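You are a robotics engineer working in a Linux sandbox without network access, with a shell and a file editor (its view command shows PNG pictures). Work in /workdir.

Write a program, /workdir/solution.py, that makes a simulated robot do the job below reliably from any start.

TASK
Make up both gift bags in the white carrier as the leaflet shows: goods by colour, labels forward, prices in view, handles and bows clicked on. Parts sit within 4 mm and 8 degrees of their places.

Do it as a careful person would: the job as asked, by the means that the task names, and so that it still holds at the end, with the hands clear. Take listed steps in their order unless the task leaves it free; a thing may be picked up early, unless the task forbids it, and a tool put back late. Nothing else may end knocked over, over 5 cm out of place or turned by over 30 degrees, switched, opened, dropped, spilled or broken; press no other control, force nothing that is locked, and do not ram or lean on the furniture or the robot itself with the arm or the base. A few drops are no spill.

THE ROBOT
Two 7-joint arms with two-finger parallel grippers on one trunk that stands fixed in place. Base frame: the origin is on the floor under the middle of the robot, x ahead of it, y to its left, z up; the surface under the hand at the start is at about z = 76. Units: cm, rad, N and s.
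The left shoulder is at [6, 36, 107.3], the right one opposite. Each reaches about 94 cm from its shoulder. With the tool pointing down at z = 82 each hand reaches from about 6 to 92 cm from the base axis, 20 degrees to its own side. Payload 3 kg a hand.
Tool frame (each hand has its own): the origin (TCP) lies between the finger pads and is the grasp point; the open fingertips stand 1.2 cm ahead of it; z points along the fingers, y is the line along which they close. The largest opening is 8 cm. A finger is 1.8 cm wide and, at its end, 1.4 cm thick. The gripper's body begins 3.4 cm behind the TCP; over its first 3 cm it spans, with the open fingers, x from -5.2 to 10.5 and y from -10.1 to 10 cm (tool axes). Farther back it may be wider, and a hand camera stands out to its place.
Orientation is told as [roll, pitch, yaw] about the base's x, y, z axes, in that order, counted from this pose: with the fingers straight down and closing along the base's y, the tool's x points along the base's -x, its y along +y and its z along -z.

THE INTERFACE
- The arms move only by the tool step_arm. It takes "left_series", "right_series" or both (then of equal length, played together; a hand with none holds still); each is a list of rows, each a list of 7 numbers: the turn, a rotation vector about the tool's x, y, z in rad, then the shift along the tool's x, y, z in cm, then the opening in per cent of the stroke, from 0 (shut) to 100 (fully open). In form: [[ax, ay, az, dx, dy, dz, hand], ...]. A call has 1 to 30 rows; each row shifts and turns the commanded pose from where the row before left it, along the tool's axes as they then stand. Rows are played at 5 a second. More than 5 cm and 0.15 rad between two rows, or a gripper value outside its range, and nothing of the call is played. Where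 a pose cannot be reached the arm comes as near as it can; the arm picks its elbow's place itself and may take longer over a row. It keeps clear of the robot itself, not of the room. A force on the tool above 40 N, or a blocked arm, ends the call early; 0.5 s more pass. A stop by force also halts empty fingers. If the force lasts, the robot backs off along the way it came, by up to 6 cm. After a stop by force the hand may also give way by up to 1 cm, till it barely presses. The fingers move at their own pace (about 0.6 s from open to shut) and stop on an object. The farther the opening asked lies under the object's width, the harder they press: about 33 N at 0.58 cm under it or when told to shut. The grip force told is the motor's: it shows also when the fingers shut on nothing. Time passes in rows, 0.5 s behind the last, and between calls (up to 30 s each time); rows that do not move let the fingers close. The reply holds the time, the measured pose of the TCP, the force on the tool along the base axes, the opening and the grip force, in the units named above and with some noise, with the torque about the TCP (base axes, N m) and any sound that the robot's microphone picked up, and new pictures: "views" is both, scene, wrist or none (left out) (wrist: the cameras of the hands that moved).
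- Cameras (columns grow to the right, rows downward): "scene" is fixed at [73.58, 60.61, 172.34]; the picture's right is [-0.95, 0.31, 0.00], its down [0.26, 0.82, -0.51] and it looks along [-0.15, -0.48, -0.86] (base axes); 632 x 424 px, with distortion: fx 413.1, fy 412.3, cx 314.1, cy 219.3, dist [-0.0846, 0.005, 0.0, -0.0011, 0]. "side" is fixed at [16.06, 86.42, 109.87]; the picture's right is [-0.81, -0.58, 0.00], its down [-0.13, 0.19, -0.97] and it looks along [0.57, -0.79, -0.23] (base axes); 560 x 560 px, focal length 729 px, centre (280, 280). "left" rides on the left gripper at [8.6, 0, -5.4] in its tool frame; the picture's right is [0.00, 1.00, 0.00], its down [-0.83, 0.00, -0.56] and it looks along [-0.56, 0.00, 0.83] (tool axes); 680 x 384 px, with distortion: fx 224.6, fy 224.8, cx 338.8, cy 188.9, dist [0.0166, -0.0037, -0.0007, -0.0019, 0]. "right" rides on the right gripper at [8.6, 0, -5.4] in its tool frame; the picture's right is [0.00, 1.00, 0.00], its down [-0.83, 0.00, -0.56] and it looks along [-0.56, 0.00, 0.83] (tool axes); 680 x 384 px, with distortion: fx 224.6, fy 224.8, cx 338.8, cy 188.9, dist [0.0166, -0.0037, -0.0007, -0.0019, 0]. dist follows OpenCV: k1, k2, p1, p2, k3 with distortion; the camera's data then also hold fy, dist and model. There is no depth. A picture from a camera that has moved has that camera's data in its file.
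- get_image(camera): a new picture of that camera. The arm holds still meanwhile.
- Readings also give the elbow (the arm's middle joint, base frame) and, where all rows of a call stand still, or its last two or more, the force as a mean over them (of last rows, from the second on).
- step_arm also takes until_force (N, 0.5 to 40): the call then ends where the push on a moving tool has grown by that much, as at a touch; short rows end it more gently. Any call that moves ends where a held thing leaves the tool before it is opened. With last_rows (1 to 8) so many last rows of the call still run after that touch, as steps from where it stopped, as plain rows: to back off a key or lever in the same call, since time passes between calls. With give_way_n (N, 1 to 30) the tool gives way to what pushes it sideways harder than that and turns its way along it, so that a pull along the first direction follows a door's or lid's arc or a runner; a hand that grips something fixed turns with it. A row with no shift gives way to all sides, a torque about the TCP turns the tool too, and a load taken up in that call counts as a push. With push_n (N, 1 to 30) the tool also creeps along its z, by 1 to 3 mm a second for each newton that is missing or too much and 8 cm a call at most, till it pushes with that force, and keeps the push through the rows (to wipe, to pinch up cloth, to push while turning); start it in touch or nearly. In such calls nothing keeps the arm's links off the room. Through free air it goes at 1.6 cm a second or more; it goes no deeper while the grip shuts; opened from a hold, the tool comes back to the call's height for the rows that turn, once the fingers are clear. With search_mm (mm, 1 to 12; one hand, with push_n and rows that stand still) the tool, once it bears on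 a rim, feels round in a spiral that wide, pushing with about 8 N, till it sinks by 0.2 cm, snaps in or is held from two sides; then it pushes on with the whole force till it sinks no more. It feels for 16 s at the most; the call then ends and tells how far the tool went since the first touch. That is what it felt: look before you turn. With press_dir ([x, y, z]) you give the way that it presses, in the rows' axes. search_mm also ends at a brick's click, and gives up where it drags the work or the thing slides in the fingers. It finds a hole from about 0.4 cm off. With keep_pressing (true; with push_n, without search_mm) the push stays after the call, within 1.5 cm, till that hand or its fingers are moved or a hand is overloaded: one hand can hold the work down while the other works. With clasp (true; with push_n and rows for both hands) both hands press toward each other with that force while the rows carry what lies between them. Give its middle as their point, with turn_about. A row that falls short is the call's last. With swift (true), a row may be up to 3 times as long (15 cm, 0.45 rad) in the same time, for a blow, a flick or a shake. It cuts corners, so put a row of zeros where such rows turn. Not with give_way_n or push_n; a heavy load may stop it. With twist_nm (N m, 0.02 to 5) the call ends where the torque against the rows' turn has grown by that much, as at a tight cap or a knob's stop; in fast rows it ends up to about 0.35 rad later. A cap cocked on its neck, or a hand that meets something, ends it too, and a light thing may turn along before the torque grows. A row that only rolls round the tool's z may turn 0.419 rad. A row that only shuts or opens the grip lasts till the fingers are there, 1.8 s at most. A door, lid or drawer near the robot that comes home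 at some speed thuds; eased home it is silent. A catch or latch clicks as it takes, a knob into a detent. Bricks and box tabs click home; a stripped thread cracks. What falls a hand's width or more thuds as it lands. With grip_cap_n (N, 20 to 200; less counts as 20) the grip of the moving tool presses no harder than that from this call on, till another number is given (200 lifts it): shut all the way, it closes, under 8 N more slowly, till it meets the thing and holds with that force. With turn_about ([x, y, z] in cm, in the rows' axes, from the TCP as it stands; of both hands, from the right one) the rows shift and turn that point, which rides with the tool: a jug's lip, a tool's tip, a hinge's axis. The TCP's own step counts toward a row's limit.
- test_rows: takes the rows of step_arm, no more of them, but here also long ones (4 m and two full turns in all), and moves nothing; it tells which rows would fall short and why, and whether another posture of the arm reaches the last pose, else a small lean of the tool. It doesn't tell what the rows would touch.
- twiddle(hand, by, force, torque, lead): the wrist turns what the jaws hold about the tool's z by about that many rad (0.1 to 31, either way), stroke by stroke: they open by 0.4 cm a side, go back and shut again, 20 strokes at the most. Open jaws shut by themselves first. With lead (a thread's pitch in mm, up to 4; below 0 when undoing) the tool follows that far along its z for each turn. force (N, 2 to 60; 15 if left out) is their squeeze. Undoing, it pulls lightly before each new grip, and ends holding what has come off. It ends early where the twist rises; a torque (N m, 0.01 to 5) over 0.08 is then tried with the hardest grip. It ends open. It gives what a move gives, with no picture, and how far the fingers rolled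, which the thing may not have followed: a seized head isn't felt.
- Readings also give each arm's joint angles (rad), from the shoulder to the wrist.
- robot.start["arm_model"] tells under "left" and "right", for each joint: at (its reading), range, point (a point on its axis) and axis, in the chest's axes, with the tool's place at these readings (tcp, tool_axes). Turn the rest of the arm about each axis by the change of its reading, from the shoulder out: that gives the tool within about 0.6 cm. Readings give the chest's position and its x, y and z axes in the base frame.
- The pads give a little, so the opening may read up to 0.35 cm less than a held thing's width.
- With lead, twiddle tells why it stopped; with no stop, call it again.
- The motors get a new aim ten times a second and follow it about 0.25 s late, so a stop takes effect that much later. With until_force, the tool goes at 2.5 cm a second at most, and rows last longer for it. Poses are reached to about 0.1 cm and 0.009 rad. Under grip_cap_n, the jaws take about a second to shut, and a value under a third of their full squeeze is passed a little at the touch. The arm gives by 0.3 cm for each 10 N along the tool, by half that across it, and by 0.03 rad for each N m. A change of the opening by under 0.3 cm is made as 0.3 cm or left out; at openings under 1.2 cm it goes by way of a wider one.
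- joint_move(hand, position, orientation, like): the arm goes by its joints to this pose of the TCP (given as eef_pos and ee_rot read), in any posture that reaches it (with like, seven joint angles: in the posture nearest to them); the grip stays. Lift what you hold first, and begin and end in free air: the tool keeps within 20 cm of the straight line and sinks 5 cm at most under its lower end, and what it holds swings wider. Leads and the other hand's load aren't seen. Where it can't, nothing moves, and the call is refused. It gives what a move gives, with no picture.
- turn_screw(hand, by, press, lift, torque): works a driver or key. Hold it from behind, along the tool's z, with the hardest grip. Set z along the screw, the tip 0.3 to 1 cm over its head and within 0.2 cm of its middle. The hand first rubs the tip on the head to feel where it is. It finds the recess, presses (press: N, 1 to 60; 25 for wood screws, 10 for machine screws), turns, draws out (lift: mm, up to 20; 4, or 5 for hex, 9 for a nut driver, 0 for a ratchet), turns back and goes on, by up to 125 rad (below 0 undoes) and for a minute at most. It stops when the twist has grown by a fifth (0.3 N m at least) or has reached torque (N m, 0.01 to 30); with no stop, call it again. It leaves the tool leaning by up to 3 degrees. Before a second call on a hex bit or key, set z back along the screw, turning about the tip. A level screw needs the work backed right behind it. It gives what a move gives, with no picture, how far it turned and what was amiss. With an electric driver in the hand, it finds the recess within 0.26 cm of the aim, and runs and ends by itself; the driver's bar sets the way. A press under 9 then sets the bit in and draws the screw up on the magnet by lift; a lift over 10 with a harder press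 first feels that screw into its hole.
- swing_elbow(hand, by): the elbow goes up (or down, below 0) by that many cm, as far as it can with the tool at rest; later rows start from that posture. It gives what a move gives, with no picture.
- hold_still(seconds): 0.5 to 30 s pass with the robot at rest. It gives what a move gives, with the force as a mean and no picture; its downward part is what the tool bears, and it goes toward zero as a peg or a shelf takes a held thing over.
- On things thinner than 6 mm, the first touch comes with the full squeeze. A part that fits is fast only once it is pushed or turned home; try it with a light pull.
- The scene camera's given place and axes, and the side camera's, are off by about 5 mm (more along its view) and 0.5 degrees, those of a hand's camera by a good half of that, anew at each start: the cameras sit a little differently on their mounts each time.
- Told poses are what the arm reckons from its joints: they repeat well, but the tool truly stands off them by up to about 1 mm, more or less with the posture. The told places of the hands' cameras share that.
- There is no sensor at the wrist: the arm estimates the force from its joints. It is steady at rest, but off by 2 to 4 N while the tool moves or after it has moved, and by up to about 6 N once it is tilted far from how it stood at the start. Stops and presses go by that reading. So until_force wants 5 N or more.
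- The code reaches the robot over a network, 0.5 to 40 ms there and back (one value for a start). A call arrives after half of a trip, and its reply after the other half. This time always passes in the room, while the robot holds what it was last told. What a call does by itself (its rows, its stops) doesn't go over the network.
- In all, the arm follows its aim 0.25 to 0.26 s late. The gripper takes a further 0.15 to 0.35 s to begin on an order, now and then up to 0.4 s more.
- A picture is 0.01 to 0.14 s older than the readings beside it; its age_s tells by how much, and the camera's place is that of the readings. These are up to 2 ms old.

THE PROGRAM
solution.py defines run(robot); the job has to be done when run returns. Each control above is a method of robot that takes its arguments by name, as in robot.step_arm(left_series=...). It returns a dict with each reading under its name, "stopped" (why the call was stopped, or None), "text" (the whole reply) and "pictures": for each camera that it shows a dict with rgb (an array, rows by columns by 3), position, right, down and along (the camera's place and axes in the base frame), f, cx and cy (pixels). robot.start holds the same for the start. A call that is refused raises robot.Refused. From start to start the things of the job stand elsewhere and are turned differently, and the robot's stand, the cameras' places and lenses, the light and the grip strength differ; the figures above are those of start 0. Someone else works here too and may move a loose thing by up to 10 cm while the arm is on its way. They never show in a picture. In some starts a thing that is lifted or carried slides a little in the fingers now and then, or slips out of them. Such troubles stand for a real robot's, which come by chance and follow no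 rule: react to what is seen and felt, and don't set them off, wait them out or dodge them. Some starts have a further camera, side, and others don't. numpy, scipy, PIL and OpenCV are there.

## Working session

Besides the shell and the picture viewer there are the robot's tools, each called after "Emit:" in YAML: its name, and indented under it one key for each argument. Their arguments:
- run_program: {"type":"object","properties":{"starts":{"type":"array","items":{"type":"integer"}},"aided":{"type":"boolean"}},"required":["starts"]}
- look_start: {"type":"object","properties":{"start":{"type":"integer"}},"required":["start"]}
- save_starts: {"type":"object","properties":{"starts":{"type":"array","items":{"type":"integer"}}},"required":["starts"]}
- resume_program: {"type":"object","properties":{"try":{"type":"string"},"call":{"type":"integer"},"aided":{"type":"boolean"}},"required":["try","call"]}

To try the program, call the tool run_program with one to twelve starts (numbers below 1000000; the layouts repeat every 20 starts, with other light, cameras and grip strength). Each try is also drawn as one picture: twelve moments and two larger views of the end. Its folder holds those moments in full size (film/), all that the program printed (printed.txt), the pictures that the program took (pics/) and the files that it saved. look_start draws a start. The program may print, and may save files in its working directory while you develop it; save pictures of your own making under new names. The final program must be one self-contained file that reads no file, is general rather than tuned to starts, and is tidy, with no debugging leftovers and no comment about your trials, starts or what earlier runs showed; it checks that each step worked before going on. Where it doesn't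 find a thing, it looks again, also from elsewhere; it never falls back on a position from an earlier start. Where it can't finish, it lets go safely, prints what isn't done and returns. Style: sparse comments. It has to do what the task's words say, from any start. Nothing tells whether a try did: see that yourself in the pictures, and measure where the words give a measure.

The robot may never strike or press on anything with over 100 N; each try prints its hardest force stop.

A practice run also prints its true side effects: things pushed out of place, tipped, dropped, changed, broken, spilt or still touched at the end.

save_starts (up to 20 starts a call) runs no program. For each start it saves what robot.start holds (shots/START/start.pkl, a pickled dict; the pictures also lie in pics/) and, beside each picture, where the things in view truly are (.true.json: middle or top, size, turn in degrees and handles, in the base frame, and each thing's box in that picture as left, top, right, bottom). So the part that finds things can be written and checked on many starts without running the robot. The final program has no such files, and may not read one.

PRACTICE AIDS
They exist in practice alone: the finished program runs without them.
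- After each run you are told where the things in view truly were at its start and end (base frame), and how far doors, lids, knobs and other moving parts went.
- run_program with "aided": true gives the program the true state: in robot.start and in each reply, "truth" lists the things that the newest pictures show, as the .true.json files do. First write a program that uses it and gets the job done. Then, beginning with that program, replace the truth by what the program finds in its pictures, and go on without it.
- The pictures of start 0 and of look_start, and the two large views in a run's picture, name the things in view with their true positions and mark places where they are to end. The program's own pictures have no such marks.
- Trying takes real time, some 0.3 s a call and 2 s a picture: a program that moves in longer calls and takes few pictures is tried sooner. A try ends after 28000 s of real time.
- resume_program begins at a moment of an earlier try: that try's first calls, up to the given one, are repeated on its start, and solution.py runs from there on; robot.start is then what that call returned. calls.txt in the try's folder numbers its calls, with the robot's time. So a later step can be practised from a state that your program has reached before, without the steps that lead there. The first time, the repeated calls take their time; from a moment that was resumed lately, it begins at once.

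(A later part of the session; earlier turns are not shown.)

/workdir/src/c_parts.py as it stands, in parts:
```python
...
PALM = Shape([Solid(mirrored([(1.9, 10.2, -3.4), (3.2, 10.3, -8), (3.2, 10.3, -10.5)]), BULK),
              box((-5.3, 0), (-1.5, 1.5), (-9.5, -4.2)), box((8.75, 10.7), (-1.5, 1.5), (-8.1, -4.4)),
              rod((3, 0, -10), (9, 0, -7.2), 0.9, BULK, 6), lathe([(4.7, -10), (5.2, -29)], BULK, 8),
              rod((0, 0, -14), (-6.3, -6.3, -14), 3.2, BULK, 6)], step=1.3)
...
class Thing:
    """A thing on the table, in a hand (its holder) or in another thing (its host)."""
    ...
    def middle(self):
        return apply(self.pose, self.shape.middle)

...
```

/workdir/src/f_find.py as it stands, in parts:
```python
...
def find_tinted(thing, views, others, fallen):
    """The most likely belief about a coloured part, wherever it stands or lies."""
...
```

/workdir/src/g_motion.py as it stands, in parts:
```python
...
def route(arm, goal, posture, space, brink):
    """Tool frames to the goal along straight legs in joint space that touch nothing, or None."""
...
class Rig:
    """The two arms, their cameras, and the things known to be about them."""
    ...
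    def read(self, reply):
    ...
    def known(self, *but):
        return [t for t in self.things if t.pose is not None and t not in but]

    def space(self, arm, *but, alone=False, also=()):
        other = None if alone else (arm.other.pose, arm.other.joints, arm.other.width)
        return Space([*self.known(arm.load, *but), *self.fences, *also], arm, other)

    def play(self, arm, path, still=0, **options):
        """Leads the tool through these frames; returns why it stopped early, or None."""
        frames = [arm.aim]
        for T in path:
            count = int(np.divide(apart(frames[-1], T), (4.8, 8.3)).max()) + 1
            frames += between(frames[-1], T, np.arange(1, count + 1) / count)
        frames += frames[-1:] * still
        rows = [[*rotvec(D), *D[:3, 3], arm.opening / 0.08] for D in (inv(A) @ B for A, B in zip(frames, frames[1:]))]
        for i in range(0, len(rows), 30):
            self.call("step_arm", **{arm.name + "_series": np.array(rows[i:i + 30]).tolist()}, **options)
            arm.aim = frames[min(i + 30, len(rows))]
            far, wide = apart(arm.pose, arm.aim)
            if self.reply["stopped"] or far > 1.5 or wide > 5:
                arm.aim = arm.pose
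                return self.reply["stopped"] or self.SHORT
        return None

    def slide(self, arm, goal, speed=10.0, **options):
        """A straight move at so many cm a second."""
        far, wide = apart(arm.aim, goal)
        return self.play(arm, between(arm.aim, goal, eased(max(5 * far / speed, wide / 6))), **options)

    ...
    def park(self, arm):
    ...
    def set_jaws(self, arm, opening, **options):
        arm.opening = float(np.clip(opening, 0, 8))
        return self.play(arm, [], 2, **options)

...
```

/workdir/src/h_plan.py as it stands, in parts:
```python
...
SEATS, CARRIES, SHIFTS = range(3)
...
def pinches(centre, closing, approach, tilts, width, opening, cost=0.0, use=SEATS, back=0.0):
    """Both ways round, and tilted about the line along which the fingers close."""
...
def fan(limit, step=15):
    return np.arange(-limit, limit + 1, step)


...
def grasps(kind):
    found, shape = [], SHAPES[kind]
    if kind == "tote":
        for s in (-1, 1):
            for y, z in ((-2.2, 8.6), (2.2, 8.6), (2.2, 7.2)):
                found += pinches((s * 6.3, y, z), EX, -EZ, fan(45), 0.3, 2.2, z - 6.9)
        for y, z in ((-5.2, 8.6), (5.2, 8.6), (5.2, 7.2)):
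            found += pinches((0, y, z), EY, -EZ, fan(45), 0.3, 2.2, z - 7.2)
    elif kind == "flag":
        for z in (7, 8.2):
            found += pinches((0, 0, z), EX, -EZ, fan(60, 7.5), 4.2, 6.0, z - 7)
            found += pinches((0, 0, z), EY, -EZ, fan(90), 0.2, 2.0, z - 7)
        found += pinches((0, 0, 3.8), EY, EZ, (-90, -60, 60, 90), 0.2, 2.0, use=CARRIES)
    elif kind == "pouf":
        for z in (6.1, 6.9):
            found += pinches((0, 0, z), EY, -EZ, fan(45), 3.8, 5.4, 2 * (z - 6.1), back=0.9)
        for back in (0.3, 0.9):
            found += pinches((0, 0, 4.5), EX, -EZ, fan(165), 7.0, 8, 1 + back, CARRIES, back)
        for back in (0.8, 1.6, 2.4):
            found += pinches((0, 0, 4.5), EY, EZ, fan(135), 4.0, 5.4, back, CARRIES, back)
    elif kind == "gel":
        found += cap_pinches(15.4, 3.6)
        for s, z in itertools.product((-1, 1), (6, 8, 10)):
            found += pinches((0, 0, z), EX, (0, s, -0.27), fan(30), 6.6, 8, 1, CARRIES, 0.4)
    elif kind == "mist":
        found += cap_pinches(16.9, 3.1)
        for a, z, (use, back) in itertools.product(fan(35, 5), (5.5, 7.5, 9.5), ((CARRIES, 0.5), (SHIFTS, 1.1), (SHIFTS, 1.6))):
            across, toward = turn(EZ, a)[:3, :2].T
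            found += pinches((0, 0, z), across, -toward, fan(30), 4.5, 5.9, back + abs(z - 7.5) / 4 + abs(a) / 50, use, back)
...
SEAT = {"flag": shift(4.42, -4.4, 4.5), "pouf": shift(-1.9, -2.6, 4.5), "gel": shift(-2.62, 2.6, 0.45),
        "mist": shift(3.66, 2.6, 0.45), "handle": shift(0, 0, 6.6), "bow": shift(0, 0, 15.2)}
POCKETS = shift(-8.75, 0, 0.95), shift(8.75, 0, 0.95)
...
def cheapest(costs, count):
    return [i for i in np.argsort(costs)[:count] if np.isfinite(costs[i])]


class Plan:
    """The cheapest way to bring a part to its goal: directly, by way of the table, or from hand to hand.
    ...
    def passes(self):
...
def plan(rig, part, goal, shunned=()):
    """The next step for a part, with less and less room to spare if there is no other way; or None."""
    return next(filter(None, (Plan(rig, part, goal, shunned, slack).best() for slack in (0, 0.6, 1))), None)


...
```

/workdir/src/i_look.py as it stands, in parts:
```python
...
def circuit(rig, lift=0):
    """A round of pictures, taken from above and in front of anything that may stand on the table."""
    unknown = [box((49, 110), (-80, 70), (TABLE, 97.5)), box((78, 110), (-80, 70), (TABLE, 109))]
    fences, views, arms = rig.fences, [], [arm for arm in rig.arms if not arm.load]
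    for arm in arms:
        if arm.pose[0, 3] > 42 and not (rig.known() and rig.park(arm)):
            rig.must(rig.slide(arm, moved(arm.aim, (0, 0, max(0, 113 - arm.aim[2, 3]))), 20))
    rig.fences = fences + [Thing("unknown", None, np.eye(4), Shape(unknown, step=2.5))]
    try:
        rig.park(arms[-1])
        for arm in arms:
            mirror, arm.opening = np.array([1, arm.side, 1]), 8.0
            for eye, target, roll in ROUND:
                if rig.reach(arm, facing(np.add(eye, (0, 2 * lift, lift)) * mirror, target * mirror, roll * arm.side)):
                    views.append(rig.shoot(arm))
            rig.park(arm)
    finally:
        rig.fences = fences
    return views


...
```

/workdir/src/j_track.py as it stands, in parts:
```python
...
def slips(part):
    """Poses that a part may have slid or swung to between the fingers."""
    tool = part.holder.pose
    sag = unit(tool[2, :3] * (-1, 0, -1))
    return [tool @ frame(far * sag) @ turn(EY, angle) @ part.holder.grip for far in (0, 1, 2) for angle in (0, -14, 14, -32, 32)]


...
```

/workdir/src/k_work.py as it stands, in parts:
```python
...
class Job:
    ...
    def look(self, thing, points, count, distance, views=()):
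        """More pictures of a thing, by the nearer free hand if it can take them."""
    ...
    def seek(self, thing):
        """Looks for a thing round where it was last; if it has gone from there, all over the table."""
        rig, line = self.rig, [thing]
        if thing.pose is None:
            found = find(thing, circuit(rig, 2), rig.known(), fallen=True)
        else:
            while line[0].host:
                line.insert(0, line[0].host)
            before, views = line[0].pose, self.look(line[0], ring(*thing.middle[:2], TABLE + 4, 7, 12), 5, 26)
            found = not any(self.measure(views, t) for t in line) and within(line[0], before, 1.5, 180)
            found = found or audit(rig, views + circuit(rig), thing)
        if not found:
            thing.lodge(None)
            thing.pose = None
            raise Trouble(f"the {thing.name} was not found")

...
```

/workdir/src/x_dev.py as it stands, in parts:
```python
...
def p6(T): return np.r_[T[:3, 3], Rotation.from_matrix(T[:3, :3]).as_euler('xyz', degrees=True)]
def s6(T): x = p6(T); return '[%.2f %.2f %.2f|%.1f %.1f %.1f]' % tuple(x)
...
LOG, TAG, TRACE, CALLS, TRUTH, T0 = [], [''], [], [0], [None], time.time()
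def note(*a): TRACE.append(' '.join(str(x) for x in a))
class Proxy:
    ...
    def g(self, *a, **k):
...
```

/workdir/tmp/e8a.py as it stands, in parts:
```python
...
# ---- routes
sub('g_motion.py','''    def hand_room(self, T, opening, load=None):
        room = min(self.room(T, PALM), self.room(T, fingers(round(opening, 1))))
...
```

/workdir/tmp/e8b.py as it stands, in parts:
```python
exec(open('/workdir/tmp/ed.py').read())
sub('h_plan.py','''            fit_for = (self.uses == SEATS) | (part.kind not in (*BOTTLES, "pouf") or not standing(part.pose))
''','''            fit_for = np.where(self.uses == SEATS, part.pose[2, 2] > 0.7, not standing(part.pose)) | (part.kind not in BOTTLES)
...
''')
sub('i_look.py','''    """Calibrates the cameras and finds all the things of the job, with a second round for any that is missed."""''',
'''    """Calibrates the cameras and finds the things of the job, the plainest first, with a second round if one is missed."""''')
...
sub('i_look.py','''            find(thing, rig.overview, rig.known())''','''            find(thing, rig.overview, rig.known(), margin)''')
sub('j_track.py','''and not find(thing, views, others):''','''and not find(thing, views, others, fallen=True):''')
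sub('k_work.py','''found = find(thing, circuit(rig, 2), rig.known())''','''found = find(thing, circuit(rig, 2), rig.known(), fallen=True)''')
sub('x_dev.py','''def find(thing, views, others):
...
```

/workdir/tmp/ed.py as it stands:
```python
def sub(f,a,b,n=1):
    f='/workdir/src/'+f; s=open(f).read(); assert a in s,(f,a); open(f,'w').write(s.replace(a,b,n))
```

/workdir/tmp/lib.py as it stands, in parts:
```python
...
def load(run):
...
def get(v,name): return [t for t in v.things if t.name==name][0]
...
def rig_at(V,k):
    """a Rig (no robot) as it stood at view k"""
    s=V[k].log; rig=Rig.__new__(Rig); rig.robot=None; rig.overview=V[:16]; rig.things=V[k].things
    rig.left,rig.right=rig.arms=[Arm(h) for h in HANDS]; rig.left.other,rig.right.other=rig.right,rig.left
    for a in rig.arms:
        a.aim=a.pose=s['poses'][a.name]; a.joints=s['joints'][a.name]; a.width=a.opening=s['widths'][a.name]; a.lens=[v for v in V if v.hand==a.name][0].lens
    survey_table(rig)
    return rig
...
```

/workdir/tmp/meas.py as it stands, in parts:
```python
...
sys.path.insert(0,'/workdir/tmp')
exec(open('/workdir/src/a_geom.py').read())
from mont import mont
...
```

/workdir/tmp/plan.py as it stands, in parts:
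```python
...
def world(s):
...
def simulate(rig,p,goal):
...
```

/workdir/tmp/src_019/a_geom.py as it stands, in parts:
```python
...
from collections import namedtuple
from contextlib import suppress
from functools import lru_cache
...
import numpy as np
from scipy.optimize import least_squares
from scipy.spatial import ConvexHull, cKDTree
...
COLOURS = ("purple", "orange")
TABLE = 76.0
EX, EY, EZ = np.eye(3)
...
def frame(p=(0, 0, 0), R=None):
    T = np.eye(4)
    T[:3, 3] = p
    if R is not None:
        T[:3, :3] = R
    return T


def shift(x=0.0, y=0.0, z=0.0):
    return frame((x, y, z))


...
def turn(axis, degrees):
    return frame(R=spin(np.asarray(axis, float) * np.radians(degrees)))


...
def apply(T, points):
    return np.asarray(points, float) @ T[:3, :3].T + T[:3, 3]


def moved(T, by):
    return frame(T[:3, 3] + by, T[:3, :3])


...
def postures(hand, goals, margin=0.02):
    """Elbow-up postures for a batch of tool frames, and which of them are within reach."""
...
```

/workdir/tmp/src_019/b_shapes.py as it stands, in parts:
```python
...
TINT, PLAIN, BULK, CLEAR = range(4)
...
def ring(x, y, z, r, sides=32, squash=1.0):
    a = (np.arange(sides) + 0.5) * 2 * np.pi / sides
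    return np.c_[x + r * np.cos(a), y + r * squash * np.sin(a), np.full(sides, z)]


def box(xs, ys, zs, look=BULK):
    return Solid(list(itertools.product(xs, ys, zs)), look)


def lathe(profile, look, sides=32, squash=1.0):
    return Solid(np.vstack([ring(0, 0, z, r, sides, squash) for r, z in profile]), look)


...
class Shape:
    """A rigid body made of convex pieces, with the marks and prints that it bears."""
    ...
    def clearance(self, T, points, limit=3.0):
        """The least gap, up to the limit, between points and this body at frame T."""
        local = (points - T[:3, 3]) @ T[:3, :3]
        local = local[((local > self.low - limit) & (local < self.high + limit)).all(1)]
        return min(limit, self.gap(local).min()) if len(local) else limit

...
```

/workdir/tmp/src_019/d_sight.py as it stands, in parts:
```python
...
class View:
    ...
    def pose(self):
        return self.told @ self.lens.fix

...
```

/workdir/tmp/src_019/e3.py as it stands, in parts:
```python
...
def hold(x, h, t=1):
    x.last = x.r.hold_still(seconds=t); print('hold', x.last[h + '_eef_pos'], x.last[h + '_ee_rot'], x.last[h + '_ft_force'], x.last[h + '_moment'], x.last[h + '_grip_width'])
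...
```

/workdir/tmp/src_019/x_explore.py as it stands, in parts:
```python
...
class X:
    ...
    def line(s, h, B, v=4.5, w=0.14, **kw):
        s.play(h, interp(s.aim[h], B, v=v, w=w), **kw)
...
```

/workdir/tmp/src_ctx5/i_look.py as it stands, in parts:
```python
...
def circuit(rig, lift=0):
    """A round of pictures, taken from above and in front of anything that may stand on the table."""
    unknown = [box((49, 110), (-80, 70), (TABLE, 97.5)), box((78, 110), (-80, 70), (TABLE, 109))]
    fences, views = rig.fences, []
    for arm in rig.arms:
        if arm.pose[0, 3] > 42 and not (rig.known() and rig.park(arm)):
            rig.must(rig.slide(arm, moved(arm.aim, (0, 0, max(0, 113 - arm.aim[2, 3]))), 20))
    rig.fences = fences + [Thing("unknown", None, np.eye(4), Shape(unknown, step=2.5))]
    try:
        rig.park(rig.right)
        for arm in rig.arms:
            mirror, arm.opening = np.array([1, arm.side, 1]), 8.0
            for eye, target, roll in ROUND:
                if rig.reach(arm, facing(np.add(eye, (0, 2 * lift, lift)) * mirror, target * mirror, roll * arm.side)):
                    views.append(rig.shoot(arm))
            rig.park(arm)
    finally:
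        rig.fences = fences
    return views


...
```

```bash
cd /workdir && cat > tmp/e8c.py <<'E'
exec(open('/workdir/tmp/ed.py').read())
sub('a_geom.py','from contextlib import suppress','from contextlib import contextmanager, suppress')
sub('a_geom.py','from scipy.optimize import','from scipy.ndimage import map_coordinates\nfrom scipy.optimize import')
sub('g_motion.py','''    def play(self, arm, path''','''    @contextmanager
    def wary(self, solids, pose=np.eye(4)):
        """Keeps the arms out of a space in which anything may stand."""
        self.fences.append(Thing("unknown", None, pose, Shape(solids, step=2.5)))
        try:
            yield
        finally:
            self.fences.pop()

    def play(self, arm, path''')
sub('i_look.py','''    unknown = [box((49, 110), (-80, 70), (TABLE, 97.5)), box((78, 110), (-80, 70), (TABLE, 109))]
    fences, views, arms = rig.fences, [], [arm for arm in rig.arms if not arm.load]
''','''    views, arms = [], [arm for arm in rig.arms if not arm.load]
''')
sub('i_look.py','''    rig.fences = fences + [Thing("unknown", None, np.eye(4), Shape(unknown, step=2.5))]
    try:
''','''    with rig.wary([box((49, 110), (-80, 70), (TABLE, 97.5)), box((78, 110), (-80, 70), (TABLE, 109))]):
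''')
sub('i_look.py','''    finally:
        rig.fences = fences
''','')
sub('k_work.py','''            before, views = line[0].pose, self.look(line[0], ring(*thing.middle[:2], TABLE + 4, 7, 12), 5, 26)
''','''            for arm in rig.arms:
                if not arm.load:
                    rig.park(arm)
            with rig.wary([lathe([(13, 0), (13, thing.shape.high[2])], BULK, 12)], shift(*thing.middle[:2], TABLE)):
                before, views = line[0].pose, self.look(line[0], ring(*thing.middle[:2], TABLE + 4, 7, 12), 5, 26)
''')
E
python tmp/e8c.py; cat > src/x_drop.py <<'E'

# forced drops, for testing the recovery
ODDS = dict(tote=.3, flag=.3, pouf=.55, gel=.15, mist=.15, handle=.5, bow=.3)
_play, FATE = Rig.play, {}
def _dropping(self, arm, path, still=0, **options):
    if 'rng' not in FATE: FATE['rng'] = np.random.default_rng(int(self.robot.start['left_eef_pos'][0] * 1000 + self.robot.start['pictures']['left']['rgb'][::9, ::9].sum()))
    part, rng = arm.load, FATE['rng']
    if part and part not in FATE and len(path) > 6 and TAG[0].split()[-1] in ('seat', 'hand_over', 'rest') and not options:
        FATE[part] = rng.random() < ODDS[part.kind]
        if FATE[part]:
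            n = int(rng.random() ** 1.5 * 0.9 * len(path))
            _play(self, arm, path[:n], 1)
            note('   DROP', part.name, s6(part.pose))
            self.set_jaws(arm, arm.width + 1.6); self.slide(arm, moved(arm.aim, (0, 0, 2)), 5); self.set_jaws(arm, 0)
            return 'forced drop'
    return _play(self, arm, path, still, **options)
Rig.play = _dropping
E
export OMP_NUM_THREADS=1 OPENBLAS_NUM_THREADS=1; (timeout 560 python tmp/plan.py all 0 1 2 3 4 5 6 7 8 9 > tmp/pa.txt 2>&1 &); timeout 560 python tmp/plan.py all 10 11 12 13 14 15 16 17 18 19 > tmp/pb.txt 2>&1; sleep 5; cat tmp/pa.txt tmp/pb.txt | sed 's/ w[0-9.]*)/)/g'
```

```text
0 18s e55 o.to L(1.3) p.to L(2.8) o.fl L(3.4) p.fl L(3.7) o.po L(2.0) p.po L(1.0) p.ge R(1.4) o.ge R(0.7) p.mi R(4.5)_60,0_L(0.6) o.mi R(0.6) p.ha R(1.4) o.ha R(1.5) p.bo R(8.7)>L60 o.bo R(0.9)
1 21s e55 o.to L(2.8) p.to L(2.9) o.fl L(3.6) p.fl L(3.8) o.po L(2.1) p.po L(1.0) p.ge R(2.1) o.ge R(0.7) p.mi R(0.9) o.mi R(0.6) p.ha R(1.6) o.ha R(1.5) p.bo R(12.0 w6.8~)_60,0ly_R(5.7)>L0 o.bo R(12.0 w6.7~)_60,0ly_L(5.2)>R0
2 13s e60 o.to L(3.5) p.to L(3.4) o.fl L(3.7) p.fl L(3.4) o.po L(1.9) p.po L(1.0) p.ge R(4.5)_64,0_L(0.8) o.ge R(1.3) p.mi R(2.4) o.mi R(1.3) p.ha R(5.6)>L45 o.ha R(9.9)>L90>R23 p.bo R(5.0)>L15 o.bo R(7.8)>L45
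3 13s e59 o.to L(3.4) p.to L(3.4) o.fl L(3.5) p.fl L(3.9) o.po L(1.2) p.po L(1.1) p.ge R(4.7)_64,0_L(0.8) o.ge R(1.0) p.mi R(3.5) o.mi R(0.9) p.ha R(12.2)>L90>R52 o.ha R(9.6)>L90>R15 p.bo R(5.4)>L15 o.bo R(8.2)>L112>R15
4 14s e55 o.to L(1.4) p.to L(2.9) o.fl L(2.1) p.fl L(3.7) o.po L(2.0) p.po L(1.0) p.ge R(1.3) o.ge R(0.7) p.mi R(1.1) o.mi R(0.6) p.ha R(1.1) o.ha R(9.6)>L90>R0 p.bo R(5.4)>L0 o.bo R(12.3 w6.7~)_60,-4ly_L(5.3)>R0
5 18s e50 o.to L(1.4) p.to L(2.5) o.fl L(1.5) p.fl L(2.9) o.po L(2.0) p.po R(0.9) p.ge R(1.1) o.ge R(0.8) p.mi R(0.7) o.mi R(0.6) p.ha R(0.7) o.ha R(0.7) p.bo R(7.4)>L60 o.bo R(14.4 w5.3~)_56,0ly_L(5.4)>R0
6 17s e55 o.to L(1.4) p.to L(2.8) o.fl L(1.7) p.fl L(3.7) o.po L(2.0) p.po L(1.0) p.ge R(3.3) o.ge R(1.0) p.mi L(2.0) o.mi R(1.0) p.ha R(5.0) o.ha R(9.7)>L90>R15 p.bo L(14.2 w1.8~)_60,2ly_R(5.2)>L0 o.bo R(0.9)
7 17s e59 o.to L(4.0) p.to L(3.4) o.fl L(4.8) p.fl L(3.7) o.po R(4.7) p.po L(1.0) p.ge R(5.4) o.ge R(0.9) p.mi R(2.4) o.mi R(0.9) p.ha R(10.3)>L60>R52 o.ha R(9.7)>L90>R23 p.bo R(11.6 w7.0~)_78,-31ly_R(5.7)>L15 o.bo R(8.4)>L60
10 19s e59 o.to L(3.7) p.to L(3.4) o.fl L(4.7) p.fl L(3.5) o.po L(4.6) p.po L(1.0) p.ge R(2.2) o.ge R(0.9) p.mi R(2.2) o.mi R(0.9) p.ha R(11.1)>L90>R45 o.ha R(9.7)>L90>R15 p.bo R(3.1) o.bo R(13.0 w4.8~)_64,-8ly_L(5.6)>R15
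11 20s e55 early R(23.0 w4.5~)_60,4ly_L(6.5)_60,4_ o.to L(1.7) p.to L(2.8) o.fl L(1.7) p.fl L(4.0) o.po L(2.0) p.po L(1.0) p.ge R(1.9) o.ge R(0.6) p.mi L(0.6) o.mi R(0.6) p.ha R(1.8) o.ha R(1.5) p.bo R(5.6)>L0 o.bo L(5.3)>R0
12 9s e59 o.to L(3.4) p.to L(3.0) o.fl L(3.5) p.fl L(3.8) o.po L(2.1) p.po L(1.0) p.ge R(3.5) o.ge R(1.3) p.mi R(2.4) o.mi R(0.8) p.ha R(10.7)>L45>R52 o.ha R(9.7)>L90>R15 p.bo L(1.4) o.bo R(6.3)>L30
13 10s e55 o.to L(1.4) p.to L(2.1) o.fl L(4.5) p.fl L(4.0) o.po L(2.0) p.po L(1.0) p.ge R(1.8) o.ge R(1.0) p.mi R(1.4) o.mi R(0.6) p.ha R(2.1) o.ha R(9.6)>L90>R0 p.bo L(8.1)>R60 o.bo R(0.6)
14 10s e59 o.to R(4.6) p.to L(3.4) o.fl L(13.8)>R120>L60 p.fl L(4.4) o.po L(5.4)_64,0_R(0.9) p.po L(1.1) p.ge R(1.7) o.ge R(1.3) p.mi R(1.3) o.mi R(0.9) p.ha R(9.3)>L90>R38 o.ha R(9.6)>L90>R8 p.bo R(7.2)>L60 o.bo R(0.9)
15 15s e50 o.to L(1.4) p.to L(2.5) o.fl L(1.5) p.fl L(2.9) o.po L(2.0) p.po L(1.0) p.ge R(1.1) o.ge R(0.8) p.mi R(1.2) o.mi R(0.6) p.ha R(1.0) o.ha R(0.7) p.bo L(4.9)>R15 o.bo R(11.4 w6.9~)_62,-46ly_R(5.2)>L0
16 11s e59 o.to R(4.4) p.to L(3.4) o.fl R(6.2) p.fl L(4.3) o.po L(6.0)_63,-4_R(1.8) p.po R(1.0) p.ge R(1.8) o.ge R(0.9) p.mi R(1.3) o.mi R(0.8) p.ha R(9.1)>L90>R30 o.ha R(9.5)>L90>R0 p.bo R(6.2)>L45 o.bo R(10.6)>L60>R45
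17 9s e54 o.to L(3.7) p.to L(3.4) o.fl L(4.7) p.fl L(4.0) o.po L(4.4) p.po R(0.9) p.ge R(1.1) o.ge R(0.8) p.mi R(1.2) o.mi R(0.6) p.ha R(1.1) o.ha R(1.3) p.bo R(5.9)>L15 o.bo R(1.0)
18 9s e55 o.to L(4.2) p.to L(3.4) o.fl R(4.4) p.fl L(3.7) o.po R(5.2) p.po L(1.0) p.ge R(1.0) o.ge R(0.8) p.mi R(1.0) o.mi R(0.6) p.ha R(0.8) o.ha R(9.6)>L90>R0 p.bo R(8.6)>L60 o.bo R(0.9)
19 21s e50 early L(9.3)_54,2_ o.to L(0.6) p.to L(2.5) o.fl L(1.8) p.fl L(3.7) o.po L(3.0) p.po L(1.0) p.ge L(1.4) o.ge R(0.8) p.mi L(0.7) o.mi R(0.6) p.ha R(1.9) o.ha R(0.7) p.bo L(11.7 w6.7~)_56,0ly_R(5.3)>L0 o.bo R(0.9)
```

```bash
cd /workdir && export OMP_NUM_THREADS=1 OPENBLAS_NUM_THREADS=1; tail -2 tmp/pa.txt | sed 's/ w[0-9.]*)/)/g'; cat > tmp/t3.py <<'E'
import sys; sys.argv=['x','none']
exec(open('tmp/plan.py').read())
for s in (0,2,5,13):
    rig,by=world(s)
    for k in ('tote','flag','pouf'):
        for c in ('orange','purple'):
            p=by[c+' '+k]; goal=by['carrier'].pose@POCKETS[COLOURS.index(c)] if k=='tote' else by[c+' tote'].pose@SEAT[k]
            P=Plan(rig,p,goal,(),0); tot=P.now+P.last; z=np.array([g.frame[2,3] for g in P.options]); deep=np.array([g.frame[2,3]<(7.3 if k!='pouf' else 7.05) and g.use==SEATS for g in P.options])
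            def d(m):
                t=np.where(m,tot,np.inf); a,i=np.unravel_index(t.argmin(),t.shape); return '%s %.1f+%.1f %s'%('LR'[a],P.now[a,i],P.last[a,i],p6(P.options[i].frame).round(1))
            print(s,c,k,'deep',d(deep),'| any',d(True), '| now/last feasible',np.isfinite(P.now[:,deep]).sum(),np.isfinite(P.last[:,deep]).sum())
            p.pose=goal
E
python tmp/t3.py | tr -s ' '
```

```text
8 9s e59 o.to L(3.5) p.to L(3.4) o.fl L(3.8) p.fl L(3.9) o.po L(3.3) p.po L(1.0) p.ge R(3.7) o.ge R(1.8) p.mi R(3.5) o.mi R(0.9) p.ha R(5.6)>L45 o.ha R(9.9)>L90>R23 p.bo R(4.9)>L15 o.bo R(6.4)>L45
9 14s e55 o.to L(2.8) p.to L(2.6) o.fl L(4.3) p.fl L(3.5) o.po L(2.1) p.po L(1.0) p.ge R(1.7) o.ge R(0.8) p.mi R(0.9) o.mi R(0.6) p.ha R(1.6) o.ha R(1.5) p.bo R(11.5 w7.0~)_60,0ly_R(5.7)>L0 o.bo R(0.9)
0 orange tote deep L 0.6+0.7 [ -6.3 2.2 7.2 180. 0. -90. ] | any L 0.6+0.7 [ -6.3 2.2 7.2 180. 0. -90. ] | now/last feasible 11 11
0 purple tote deep L 1.8+1.0 [ -6.3 2.2 7.2 180. 0. -90. ] | any L 1.8+1.0 [ -6.3 2.2 7.2 180. 0. -90. ] | now/last feasible 2 7
0 orange flag deep L inf+inf [ 0. 0. 7. 180. 60. 90.] | any L 1.9+1.6 [ 0. 0. 8.2 180. 7.5 -90. ] | now/last feasible 4 50
0 purple flag deep L inf+inf [ 0. 0. 7. 180. 60. 90.] | any L 2.1+1.6 [ 0. 0. 8.2 180. 7.5 -90. ] | now/last feasible 0 60
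0 orange pouf deep L 1.4+0.6 [ 0. 0. 7. 180. 0. 180.] | any L 1.4+0.6 [ 0. 0. 7. 180. 0. 180.] | now/last feasible 5 8
0 purple pouf deep L 0.3+0.6 [ 0. 0. 7. 180. 0. 180.] | any L 0.3+0.6 [ 0. 0. 7. 180. 0. 180.] | now/last feasible 15 10
2 orange tote deep L 3.4+inf [ -6.3 -2.2 8.6 180. 15. 90. ] | any L 1.7+1.8 [ 0. -5.2 8.6 180. 0. 180. ] | now/last feasible 4 0
2 purple tote deep L inf+2.8 [ -6.3 -2.2 8.6 180. 15. 90. ] | any L 1.7+1.7 [ 0. -5.2 8.6 180. 0. 180. ] | now/last feasible 1 1
2 orange flag deep L inf+inf [ 0. 0. 7. 180. 60. 90.] | any L 2.0+1.7 [ 0. 0. 8.2 180. 15. -90. ] | now/last feasible 4 49
2 purple flag deep L inf+inf [ 0. 0. 7. 180. 60. 90.] | any L 1.8+1.6 [ 0. 0. 8.2 180. 7.5 -90. ] | now/last feasible 0 49
2 orange pouf deep L 0.4+1.4 [ -0.2 0. 7. 180. -15. 0. ] | any L 0.4+1.4 [ -0.2 0. 7. 180. -15. 0. ] | now/last feasible 8 5
2 purple pouf deep L 0.4+0.6 [ 0. 0. 7. 180. 0. 180.] | any L 0.4+0.6 [ 0. 0. 7. 180. 0. 180.] | now/last feasible 15 7
5 orange tote deep L 0.8+0.7 [ -6.3 2.2 7.2 180. 0. -90. ] | any L 0.8+0.7 [ -6.3 2.2 7.2 180. 0. -90. ] | now/last feasible 4 14
5 purple tote deep L 1.1+1.4 [ 6.3 2.2 7.2 180. 0. -90. ] | any L 1.1+1.4 [ 6.3 2.2 7.2 180. 0. -90. ] | now/last feasible 1 4
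5 orange flag deep L 1.0+0.5 [ 0. 0. 7. 180. 7.5 -90. ] | any L 1.0+0.5 [ 0. 0. 7. 180. 7.5 -90. ] | now/last feasible 8 52
5 purple flag deep L 1.9+1.0 [ 0. 0. 7. 180. -30. 90.] | any L 1.9+1.0 [ 0. 0. 7. 180. -30. 90.] | now/last feasible 2 61
5 orange pouf deep L 1.4+0.6 [ 0. 0. 7. 180. 0. 180.] | any L 1.4+0.6 [ 0. 0. 7. 180. 0. 180.] | now/last feasible 11 8
5 purple pouf deep R 0.3+0.6 [ 0. 0. 7. 180. 0. 0.] | any R 0.3+0.6 [ 0. 0. 7. 180. 0. 0.] | now/last feasible 18 11
13 orange tote deep L 0.8+0.6 [ -6.3 2.2 7.2 180. 0. -90. ] | any L 0.8+0.6 [ -6.3 2.2 7.2 180. 0. -90. ] | now/last feasible 7 14
13 purple tote deep L 1.1+1.0 [ -6.3 2.2 7.2 180. 0. -90. ] | any L 1.1+1.0 [ -6.3 2.2 7.2 180. 0. -90. ] | now/last feasible 12 5
13 orange flag deep L inf+inf [ 0. 0. 7. 180. 60. 90.] | any L 1.9+2.6 [ 0. 0. 8.2 180. 7.5 -90. ] | now/last feasible 1 19
13 purple flag deep L inf+inf [ 0. 0. 7. 180. 60. 90.] | any L 2.4+1.6 [ 0. 0. 8.2 180. 7.5 -90. ] | now/last feasible 0 57
13 orange pouf deep L 1.4+0.6 [ 0. 0. 7. 180. 0. 180.] | any L 1.4+0.6 [ 0. 0. 7. 180. 0. 180.] | now/last feasible 5 9
13 purple pouf deep L 0.3+0.6 [ 0. 0. 7. 180. 0. 180.] | any L 0.3+0.6 [ 0. 0. 7. 180. 0. 180.] | now/last feasible 13 8
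```

```bash
cd /workdir && export OMP_NUM_THREADS=1 OPENBLAS_NUM_THREADS=1; cat > tmp/t4.py <<'E'
import sys; sys.argv=['x','none']
exec(open('tmp/plan.py').read())
rig,by=world(0)
for c in COLOURS: by[c+' tote'].pose=by['carrier'].pose@POCKETS[COLOURS.index(c)]
for n in ('orange flag','purple flag'):
    p=by[n]; print(n,p6(p.pose))
    for g in grasps('flag'):
        if g.width>4 and abs(p6(g.frame)[4])<16:
            T=p.pose@g.frame; r=[(round(PALM.clearance(T,apply(t.pose,t.shape.skin)),2),t.name) for t in rig.things+rig.fences if t is not p]
            print(p6(g.frame),sorted(r)[:2],postures('left',[T],.08)[1])
    p.pose=by['carrier'].pose
E
python tmp/t4.py | tr -s ' '
```

```text
orange flag [ 75.45 22. 76.76 0. 0. -90. ]
[ 0. 0. 7. 180. 15. 90.] [(np.float64(-0.7), 'leaflet'), (np.float64(0.35), 'purple tote')] [ True]
[ 0. 0. 7. 180. -15. -90.] [(np.float64(0.35), 'purple tote'), (np.float64(0.39), 'purple flag')] [ True]
[ 0. 0. 7. 180. 7.5 90. ] [(np.float64(-0.51), 'leaflet'), (np.float64(0.5), 'purple tote')] [ True]
[ 0. 0. 7. 180. -7.5 -90. ] [(np.float64(0.5), 'purple tote'), (np.float64(1.02), 'purple flag')] [ True]
[ 0. 0. 7. 180. 0. 90.] [(np.float64(0.29), 'leaflet'), (np.float64(0.71), 'purple tote')] [ True]
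[ 0. 0. 7. 180. 0. -90.] [(np.float64(0.71), 'purple tote'), (np.float64(1.7), 'purple flag')] [ True]
[ 0. 0. 7. 180. -7.5 90. ] [(np.float64(0.47), 'purple tote'), (np.float64(0.88), 'orange pouf')] [ True]
[ 0. 0. 7. 180. 7.5 -90. ] [(np.float64(0.47), 'purple tote'), (np.float64(1.21), 'purple pouf')] [ True]
[ 0. 0. 7. 180. -15. 90.] [(np.float64(0.09), 'purple tote'), (np.float64(0.15), 'orange pouf')] [ True]
[ 0. 0. 7. 180. 15. -90.] [(np.float64(0.09), 'purple tote'), (np.float64(0.57), 'purple pouf')] [ True]
[ 0. 0. 8.2 180. 15. 90. ] [(np.float64(-0.97), 'leaflet'), (np.float64(1.49), 'purple tote')] [ True]
[ 0. 0. 8.2 180. -15. -90. ] [(np.float64(0.92), 'leaflet'), (np.float64(1.49), 'purple tote')] [ True]
[ 0. 0. 8.2 180. 7.5 90. ] [(np.float64(-0.24), 'leaflet'), (np.float64(1.68), 'purple tote')] [ True]
[ 0. 0. 8.2 180. -7.5 -90. ] [(np.float64(1.68), 'purple tote'), (np.float64(2.11), 'leaflet')] [ True]
[ 0. 0. 8.2 180. 0. 90. ] [(np.float64(0.51), 'leaflet'), (np.float64(1.91), 'purple tote')] [ True]
[ 0. 0. 8.2 180. 0. -90. ] [(np.float64(1.91), 'purple tote'), (np.float64(2.9), 'purple flag')] [ True]
[ 0. 0. 8.2 180. -7.5 90. ] [(np.float64(1.19), 'leaflet'), (np.float64(1.51), 'purple tote')] [ True]
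[ 0. 0. 8.2 180. 7.5 -90. ] [(np.float64(1.46), 'purple pouf'), (np.float64(1.51), 'purple tote')] [ True]
[ 0. 0. 8.2 180. -15. 90. ] [(np.float64(1.14), 'purple tote'), (np.float64(1.31), 'orange pouf')] [ True]
[ 0. 0. 8.2 180. 15. -90. ] [(np.float64(0.88), 'purple pouf'), (np.float64(1.14), 'purple tote')] [ True]
purple flag [ 80.95 22. 76.76 0. 0. -90. ]
[ 0. 0. 7. 180. 15. 90.] [(np.float64(-0.89), 'leaflet'), (np.float64(2.7), 'purple tote')] [False]
[ 0. 0. 7. 180. -15. -90.] [(np.float64(-2.46), 'leaflet'), (np.float64(2.7), 'purple tote')] [False]
[ 0. 0. 7. 180. 7.5 90. ] [(np.float64(-0.36), 'leaflet'), (np.float64(2.31), 'purple tote')] [ True]
[ 0. 0. 7. 180. -7.5 -90. ] [(np.float64(-1.37), 'leaflet'), (np.float64(2.31), 'purple tote')] [ True]
[ 0. 0. 7. 180. 0. 90.] [(np.float64(-0.43), 'leaflet'), (np.float64(1.88), 'purple tote')] [ True]
[ 0. 0. 7. 180. 0. -90.] [(np.float64(-0.19), 'leaflet'), (np.float64(1.86), 'orange pouf')] [ True]
[ 0. 0. 7. 180. -7.5 90. ] [(np.float64(-0.51), 'leaflet'), (np.float64(1.43), 'purple tote')] [ True]
[ 0. 0. 7. 180. 7.5 -90. ] [(np.float64(0.41), 'orange pouf'), (np.float64(0.74), 'leaflet')] [ True]
[ 0. 0. 7. 180. -15. 90.] [(np.float64(-0.18), 'leaflet'), (np.float64(0.91), 'purple tote')] [ True]
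[ 0. 0. 7. 180. 15. -90.] [(np.float64(-0.16), 'orange pouf'), (np.float64(0.91), 'purple tote')] [ True]
[ 0. 0. 8.2 180. 15. 90. ] [(np.float64(-0.55), 'leaflet'), (np.float64(2.9), 'purple tote')] [False]
[ 0. 0. 8.2 180. -15. -90. ] [(np.float64(-2.36), 'leaflet'), (np.float64(2.9), 'purple tote')] [False]
[ 0. 0. 8.2 180. 7.5 90. ] [(np.float64(-0.24), 'leaflet'), (np.float64(2.48), 'purple tote')] [ True]
[ 0. 0. 8.2 180. -7.5 -90. ] [(np.float64(-1.15), 'leaflet'), (np.float64(2.48), 'purple tote')] [ True]
[ 0. 0. 8.2 180. 0. 90. ] [(np.float64(-0.21), 'leaflet'), (np.float64(2.19), 'purple tote')] [ True]
[ 0. 0. 8.2 180. 0. -90. ] [(np.float64(0.04), 'leaflet'), (np.float64(2.19), 'purple tote')] [ True]
[ 0. 0. 8.2 180. -7.5 90. ] [(np.float64(-0.49), 'leaflet'), (np.float64(1.87), 'purple tote')] [ True]
[ 0. 0. 8.2 180. 7.5 -90. ] [(np.float64(0.92), 'leaflet'), (np.float64(1.55), 'orange pouf')] [ True]
[ 0. 0. 8.2 180. -15. 90. ] [(np.float64(-0.15), 'leaflet'), (np.float64(1.51), 'purple tote')] [ True]
[ 0. 0. 8.2 180. 15. -90. ] [(np.float64(0.19), 'orange pouf'), (np.float64(1.51), 'purple tote')] [ True]
```

```bash
cd /workdir && export OMP_NUM_THREADS=1 OPENBLAS_NUM_THREADS=1; python - <<'E'
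exec(open('/workdir/tmp/ed.py').read())
sub('h_plan.py','for z in (7, 8.2):','for z in (7.4, 8.2):')
sub('h_plan.py','4.2, 6.0, z - 7)','4.2, 6.0, 1.5 * (z - 7.4))')
sub('h_plan.py','0.2, 2.0, z - 7)','0.2, 2.0, 1.5 * (z - 7.4))')
E
cat > tmp/t5.py <<'E'
import sys; sys.argv=['x','none']
exec(open('tmp/plan.py').read())
for run,ids,k in (('019_start98',range(50,71),77),('019_start86',range(64,85),102)):
    V=load('/workdir/runs/'+run); rig=rig_at(V,k); p=get(V[k],'purple pouf'); T=p.pose; views=[V[i] for i in ids]
    for fallen in (False,True):
        t0=time.time(); b=find_tinted(p,views,rig.known(p),fallen); print(run,fallen,'%.2f'%b.score,p6(b.pose),p6(T),'%.0fs'%(time.time()-t0))
    t0=time.time(); print(simulate(rig,p,get(V[k],'purple tote').pose@SEAT['pouf']),'%.0fs'%(time.time()-t0))
    p.pose=T; st=plan(rig,p,get(V[k],'purple tote').pose@SEAT['pouf']); print(p6(st.grasp.frame),st.grasp[1:],p6(st.taken.frame) if st.taken else '')
V=load('/workdir/runs/019_start82'); rig=rig_at(V,85); p=get(V[85],'orange gel'); a=rig.right
g=plan(rig,p,get(V[85],'orange tote').pose@SEAT['gel']).grasp
p.pose=moved(p.pose,(0,0,2.5)); a.aim=a.pose=p.pose@g.frame; a.joints=postures('right',[a.pose])[0][0]; hold(rig,a,p); a.width=3.6; a.opening=0
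goal=moved(get(V[85],'orange tote').pose@SEAT['gel'],(0,0,12))@g.frame; t0=time.time()
path=route(a,goal,postures('right',[goal])[0][0],rig.space(a),rig.brink); print(len(path),time.time()-t0); print(np.array([(T@a.grip)[:3,3] for T in path[::2]]).round(0).tolist())
E
python tmp/t5.py | tr -s ' '
```

```text
019_start98 False 0.78 [ 69.78 14.91 78.06 54.53 30.04 -51.25] [ 69.67 14.89 77.95 51.92 30.2 -53.43] 2s
019_start98 True 0.80 [ 69.74 14.91 78.06 53.73 30.74 -51.66] [ 69.67 14.89 77.95 51.92 30.2 -53.43] 4s
L(9.1 w3.8) 1s
[ -0.64 0. 7.54 180. -45. 0. ] (3.8, 5.4, np.float64(2.4100000000000015), 0) 
019_start86 False 0.62 [ 61.89 28.18 80.08 98.95 29.13 -173.22] [ 60.33 36.43 78.22 -61.72 40.52 -145.81] 1s
019_start86 True 0.88 [ 60.49 36.54 78.36 -64.05 41.24 -148.41] [ 60.33 36.43 78.22 -61.72 40.52 -145.81] 4s
!!NONE 1sTraceback (most recent call last):
  File "/workdir/tmp/t5.py", line 8, in <module>
    p.pose=T; st=plan(rig,p,get(V[k],'purple tote').pose@SEAT['pouf']); print(p6(st.grasp.frame),st.grasp[1:],p6(st.taken.frame) if st.taken else '')
                                                                                 ^^^^^^^^
AttributeError: 'NoneType' object has no attribute 'grasp'
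```

```bash
cd /workdir && export OMP_NUM_THREADS=1 OPENBLAS_NUM_THREADS=1; cat > tmp/t6.py <<'E'
import sys; sys.argv=['x','none']
exec(open('tmp/plan.py').read())
G=grasps('pouf'); print(len(G), [(p6(g.frame).round(1)[:3].tolist()) for g in G if g.use and g.width<5][::2])
for run,k in (('019_start98',77),('019_start86',102)):
    V=load('/workdir/runs/'+run); rig=rig_at(V,k); p=get(V[k],'purple pouf')
    P=Plan(rig,p,get(V[k],'purple tote').pose@SEAT['pouf'],(),0)
    for a in (0,1):
        for i in cheapest(P.now[a],5):
            print(run,'LR'[a],'%.1f'%P.now[a,i],p6(G[i].frame),G[i].width,'fits',sum(P.fits(i,j) for j in cheapest(P.last[1-a],14)),'/',len(cheapest(P.last[1-a],14)), 'other', sum(P.fits(i,j) for j in range(len(G))))
    print(P.passes())
E
python tmp/t6.py | tr -s ' ' | cut -c1-400
```

```text
170 [[0.7, 0.0, 4.9], [0.8, 0.0, 4.7], [0.8, 0.0, 4.5], [0.8, 0.0, 4.3], [0.7, 0.0, 4.1], [0.6, 0.0, 3.9], [-0.7, 0.0, 4.1], [-0.8, 0.0, 4.3], [-0.8, 0.0, 4.5], [1.1, 0.0, 5.6], [1.4, 0.0, 5.3], [1.5, 0.0, 4.9], [1.6, 0.0, 4.5], [1.5, 0.0, 4.1], [1.4, 0.0, 3.7], [1.1, 0.0, 3.4], [0.8, 0.0, 3.1], [0.4, 0.0, 3.0], [0.0, 0.0, 2.9], [-0.4, 0.0, 3.0], [-0.8, 0.0, 3.1], [-1.1, 0.0, 3.4], [-1.4, 0.0, 3.7
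019_start98 L 6.0 [ -0.64 0. 7.54 180. -45. 0. ] 3.8 fits 0 / 12 other 70
019_start98 L 6.1 [ -0.64 0. 7.54 180. 45. 180. ] 3.8 fits 0 / 12 other 69
019_start98 R 5.5 [ -0.64 0. 7.54 180. -45. 0. ] 3.8 fits 0 / 14 other 70
019_start98 R 6.4 [ -0.64 0. 7.54 180. 45. 180. ] 3.8 fits 0 / 14 other 69
[Step(cost=np.float64(14.679993441133242), arm=<__main__.Arm object at 0x7efe8b9cd950>, grasp=Grasp(frame=array([[ 0.71, -0. , 0.71, -0.64],
 [-0. , -1. , 0. , 0. ],
 [ 0.71, -0. , -0.71, 7.54],
 [ 0. , 0. , 0. , 1. ]]), width=3.8, opening=5.4, cost=np.float64(2.4100000000000015), use=0), action='pass', pose=array([[-0.42, 0.83, -0.37, 61.82],
 [-0.11, -0.46, -0.88, 4.58],
 [-0.9 , -0.33, 0.28, 99.25],
 [ 0. , 0. , 0. , 1. ]]), taken=Grasp(frame=array([[1. , 0. , 0. , 0. ],
 [0. , 1. , 0. , 0. ],
 [0. , 0. , 1. , 2.9],
 [0. , 0. , 0. , 1. ]]), width=4.0, opening=5.4, cost=np.float64(1.6), use=1))]
[]<sys>:0: UserWarning: Gimbal lock detected. Setting third angle to zero since it is not possible to uniquely determine all angles.
```

```bash
cd /workdir && export OMP_NUM_THREADS=1 OPENBLAS_NUM_THREADS=1; python - <<'E'
exec(open('/workdir/tmp/ed.py').read())
sub('h_plan.py','''        for back in (0.3, 0.9):
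            found += pinches((0, 0, 4.5), EX, -EZ, fan(165), 7.0, 8, 1 + back, CARRIES, back)
        for back in (0.8, 1.6, 2.4):
            found += pinches((0, 0, 4.5), EY, EZ, fan(135), 4.0, 5.4, back, CARRIES, back)
''','''        for roll, back in itertools.product((0, -15, 15), (0.2, 0.9)):
            across, _, up = turn(EY, roll)[:3, :3].T
            found += pinches((0, 0, 4.5), across, up, np.arange(0, 360, 22.5) - 157.5, 7, 8, 1 + back + abs(roll) / 15, CARRIES, back, 180)
        for roll, lean, back in itertools.product(range(0, 360, 20), (0, -22, 22), (1.6, 2.8)):
            T = shift(0, 0, 4.5) @ turn(EY, roll) @ shift(0, 0, -back) @ turn(EX, lean)
            found += pinches(T[:3, 3], T[:3, 1], T[:3, 2], [0], 4, 5.4 + abs(lean) / 20, back + abs(lean) / 15, CARRIES)
''')
sub('h_plan.py','''        for roll, back in itertools.product((0, -15, 15), (0.2, 0.9)):
            across, _, up = turn(EY, roll)[:3, :3].T
            found += pinches((0, 0, 4.5), across, up, np.arange(0, 360, 22.5) - 157.5, 7, 8, 1 + back + abs(roll) / 15, CARRIES, back, 180)
''','''        for roll, side, back in itertools.product((0, -15, 15), (EY, -EY), (0.2, 0.9)):
            found += pinches((0, 0, 4.5), turn(EY, roll)[:3, 0], side, fan(60, 20), 7, 8, 1 + back + abs(roll) / 15, CARRIES, back)
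''')
sub('j_track.py','''    return [tool @ frame(far * sag) @ turn(EY, angle) @ part.holder.grip for far in (0, 1, 2) for angle in (0, -14, 14, -32, 32)]''',
'''    moves = [frame(far * sag) @ turn(EY, angle) for far in (0, 1, 2) for angle in (0, -14, 14, -32, 32)]
    return [tool @ move @ part.holder.grip for move in moves + [turn(EX, 16), turn(EX, -16)]]''')
E
python tmp/t6.py 2>&1 | tr -s ' ' | cut -c1-200 | grep -v '^ \['; sed -i 's/^    for fallen in (False,True):/    for fallen in ():/' tmp/t5.py;  python tmp/t5.py | tr -s ' '
```

```text
314 [[0.0, 0.0, 2.9], [0.0, 0.0, 1.7], [0.0, 0.0, 2.9], [0.0, 0.0, 1.7], [0.0, 0.0, 2.9], [0.0, 0.0, 1.7], [-0.5, 0.0, 3.0], [-1.0, 0.0, 1.9], [-0.5, 0.0, 3.0], [-1.0, 0.0, 1.9], [-0.5, 0.0, 3.0], [-1
019_start98 L 4.7 [ -2.42 0. 5.9 -158. 60. -180. ] 4 fits 0 / 12 other 77
019_start98 L 4.7 [ -2.42 0. 5.9 158. -60. 0. ] 4 fits 0 / 12 other 74
019_start98 L 4.9 [ -1.8 0. 6.64 -158. 40. -180. ] 4 fits 0 / 12 other 84
019_start98 L 5.4 [ -2.76 0. 4.99 -158. 80. 180. ] 4 fits 3 / 12 other 68
019_start98 L 5.4 [ -2.76 0. 4.99 158. -80. 0. ] 4 fits 1 / 12 other 67
019_start98 R 4.7 [ -2.42 0. 5.9 158. -60. 0. ] 4 fits 0 / 14 other 74
019_start98 R 5.0 [ -1.8 0. 6.64 158. -40. 0. ] 4 fits 0 / 14 other 83
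019_start98 R 5.4 [ -1.8 0. 6.64 180. -40. 0. ] 4 fits 0 / 14 other 102
019_start98 R 5.5 [ -0.64 0. 7.54 180. -45. 0. ] 3.8 fits 0 / 14 other 117
019_start98 R 5.7 [ -1.8 0. 6.64 -158. 40. -180. ] 4 fits 0 / 14 other 84
[Step(cost=np.float64(10.421693020102243), arm=<__main__.Arm object at 0x7f49d4908830>, grasp=Grasp(frame=array([[-0.17, 0.37, 0.91, -2.76],
019_start86 L 4.9 [ -2.42 0. 5.9 158. 60. 180. ] 4 fits 0 / 0 other 76
019_start86 L 4.9 [ -2.42 0. 5.9 -158. -60. -0. ] 4 fits 0 / 0 other 74
019_start86 L 5.1 [ -2.76 0. 4.99 158. 80. -180. ] 4 fits 0 / 0 other 68
019_start86 L 5.2 [ -2.76 0. 4.99 -158. -80. 0. ] 4 fits 0 / 0 other 67
[Step(cost=np.float64(14.161882973279992), arm=<__main__.Arm object at 0x7f49d485d810>, grasp=Grasp(frame=array([[-0.5 , -0.32, 0.8 , -2.42],
L(9.1 w3.8) 1s
[ -0.64 0. 7.54 180. -45. 0. ] (3.8, 5.4, np.float64(2.4100000000000015), 0) 
L(14.0 w4.0)>R120>L15 2s
[ -2.42 0. 5.9 -158. -60. -0. ] (4, 6.5, 4.266666666666667, 1) 
22 0.15782546997070312
[[76.0, -38.0, 81.0], [76.0, -38.0, 88.0], [76.0, -38.0, 95.0], [75.0, -38.0, 102.0], [76.0, -36.0, 103.0], [79.0, -29.0, 102.0], [80.0, -21.0, 101.0], [81.0, -13.0, 100.0], [80.0, -6.0, 98.0], [80.0, -3.0, 97.0], [81.0, -2.0, 91.0]]
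```

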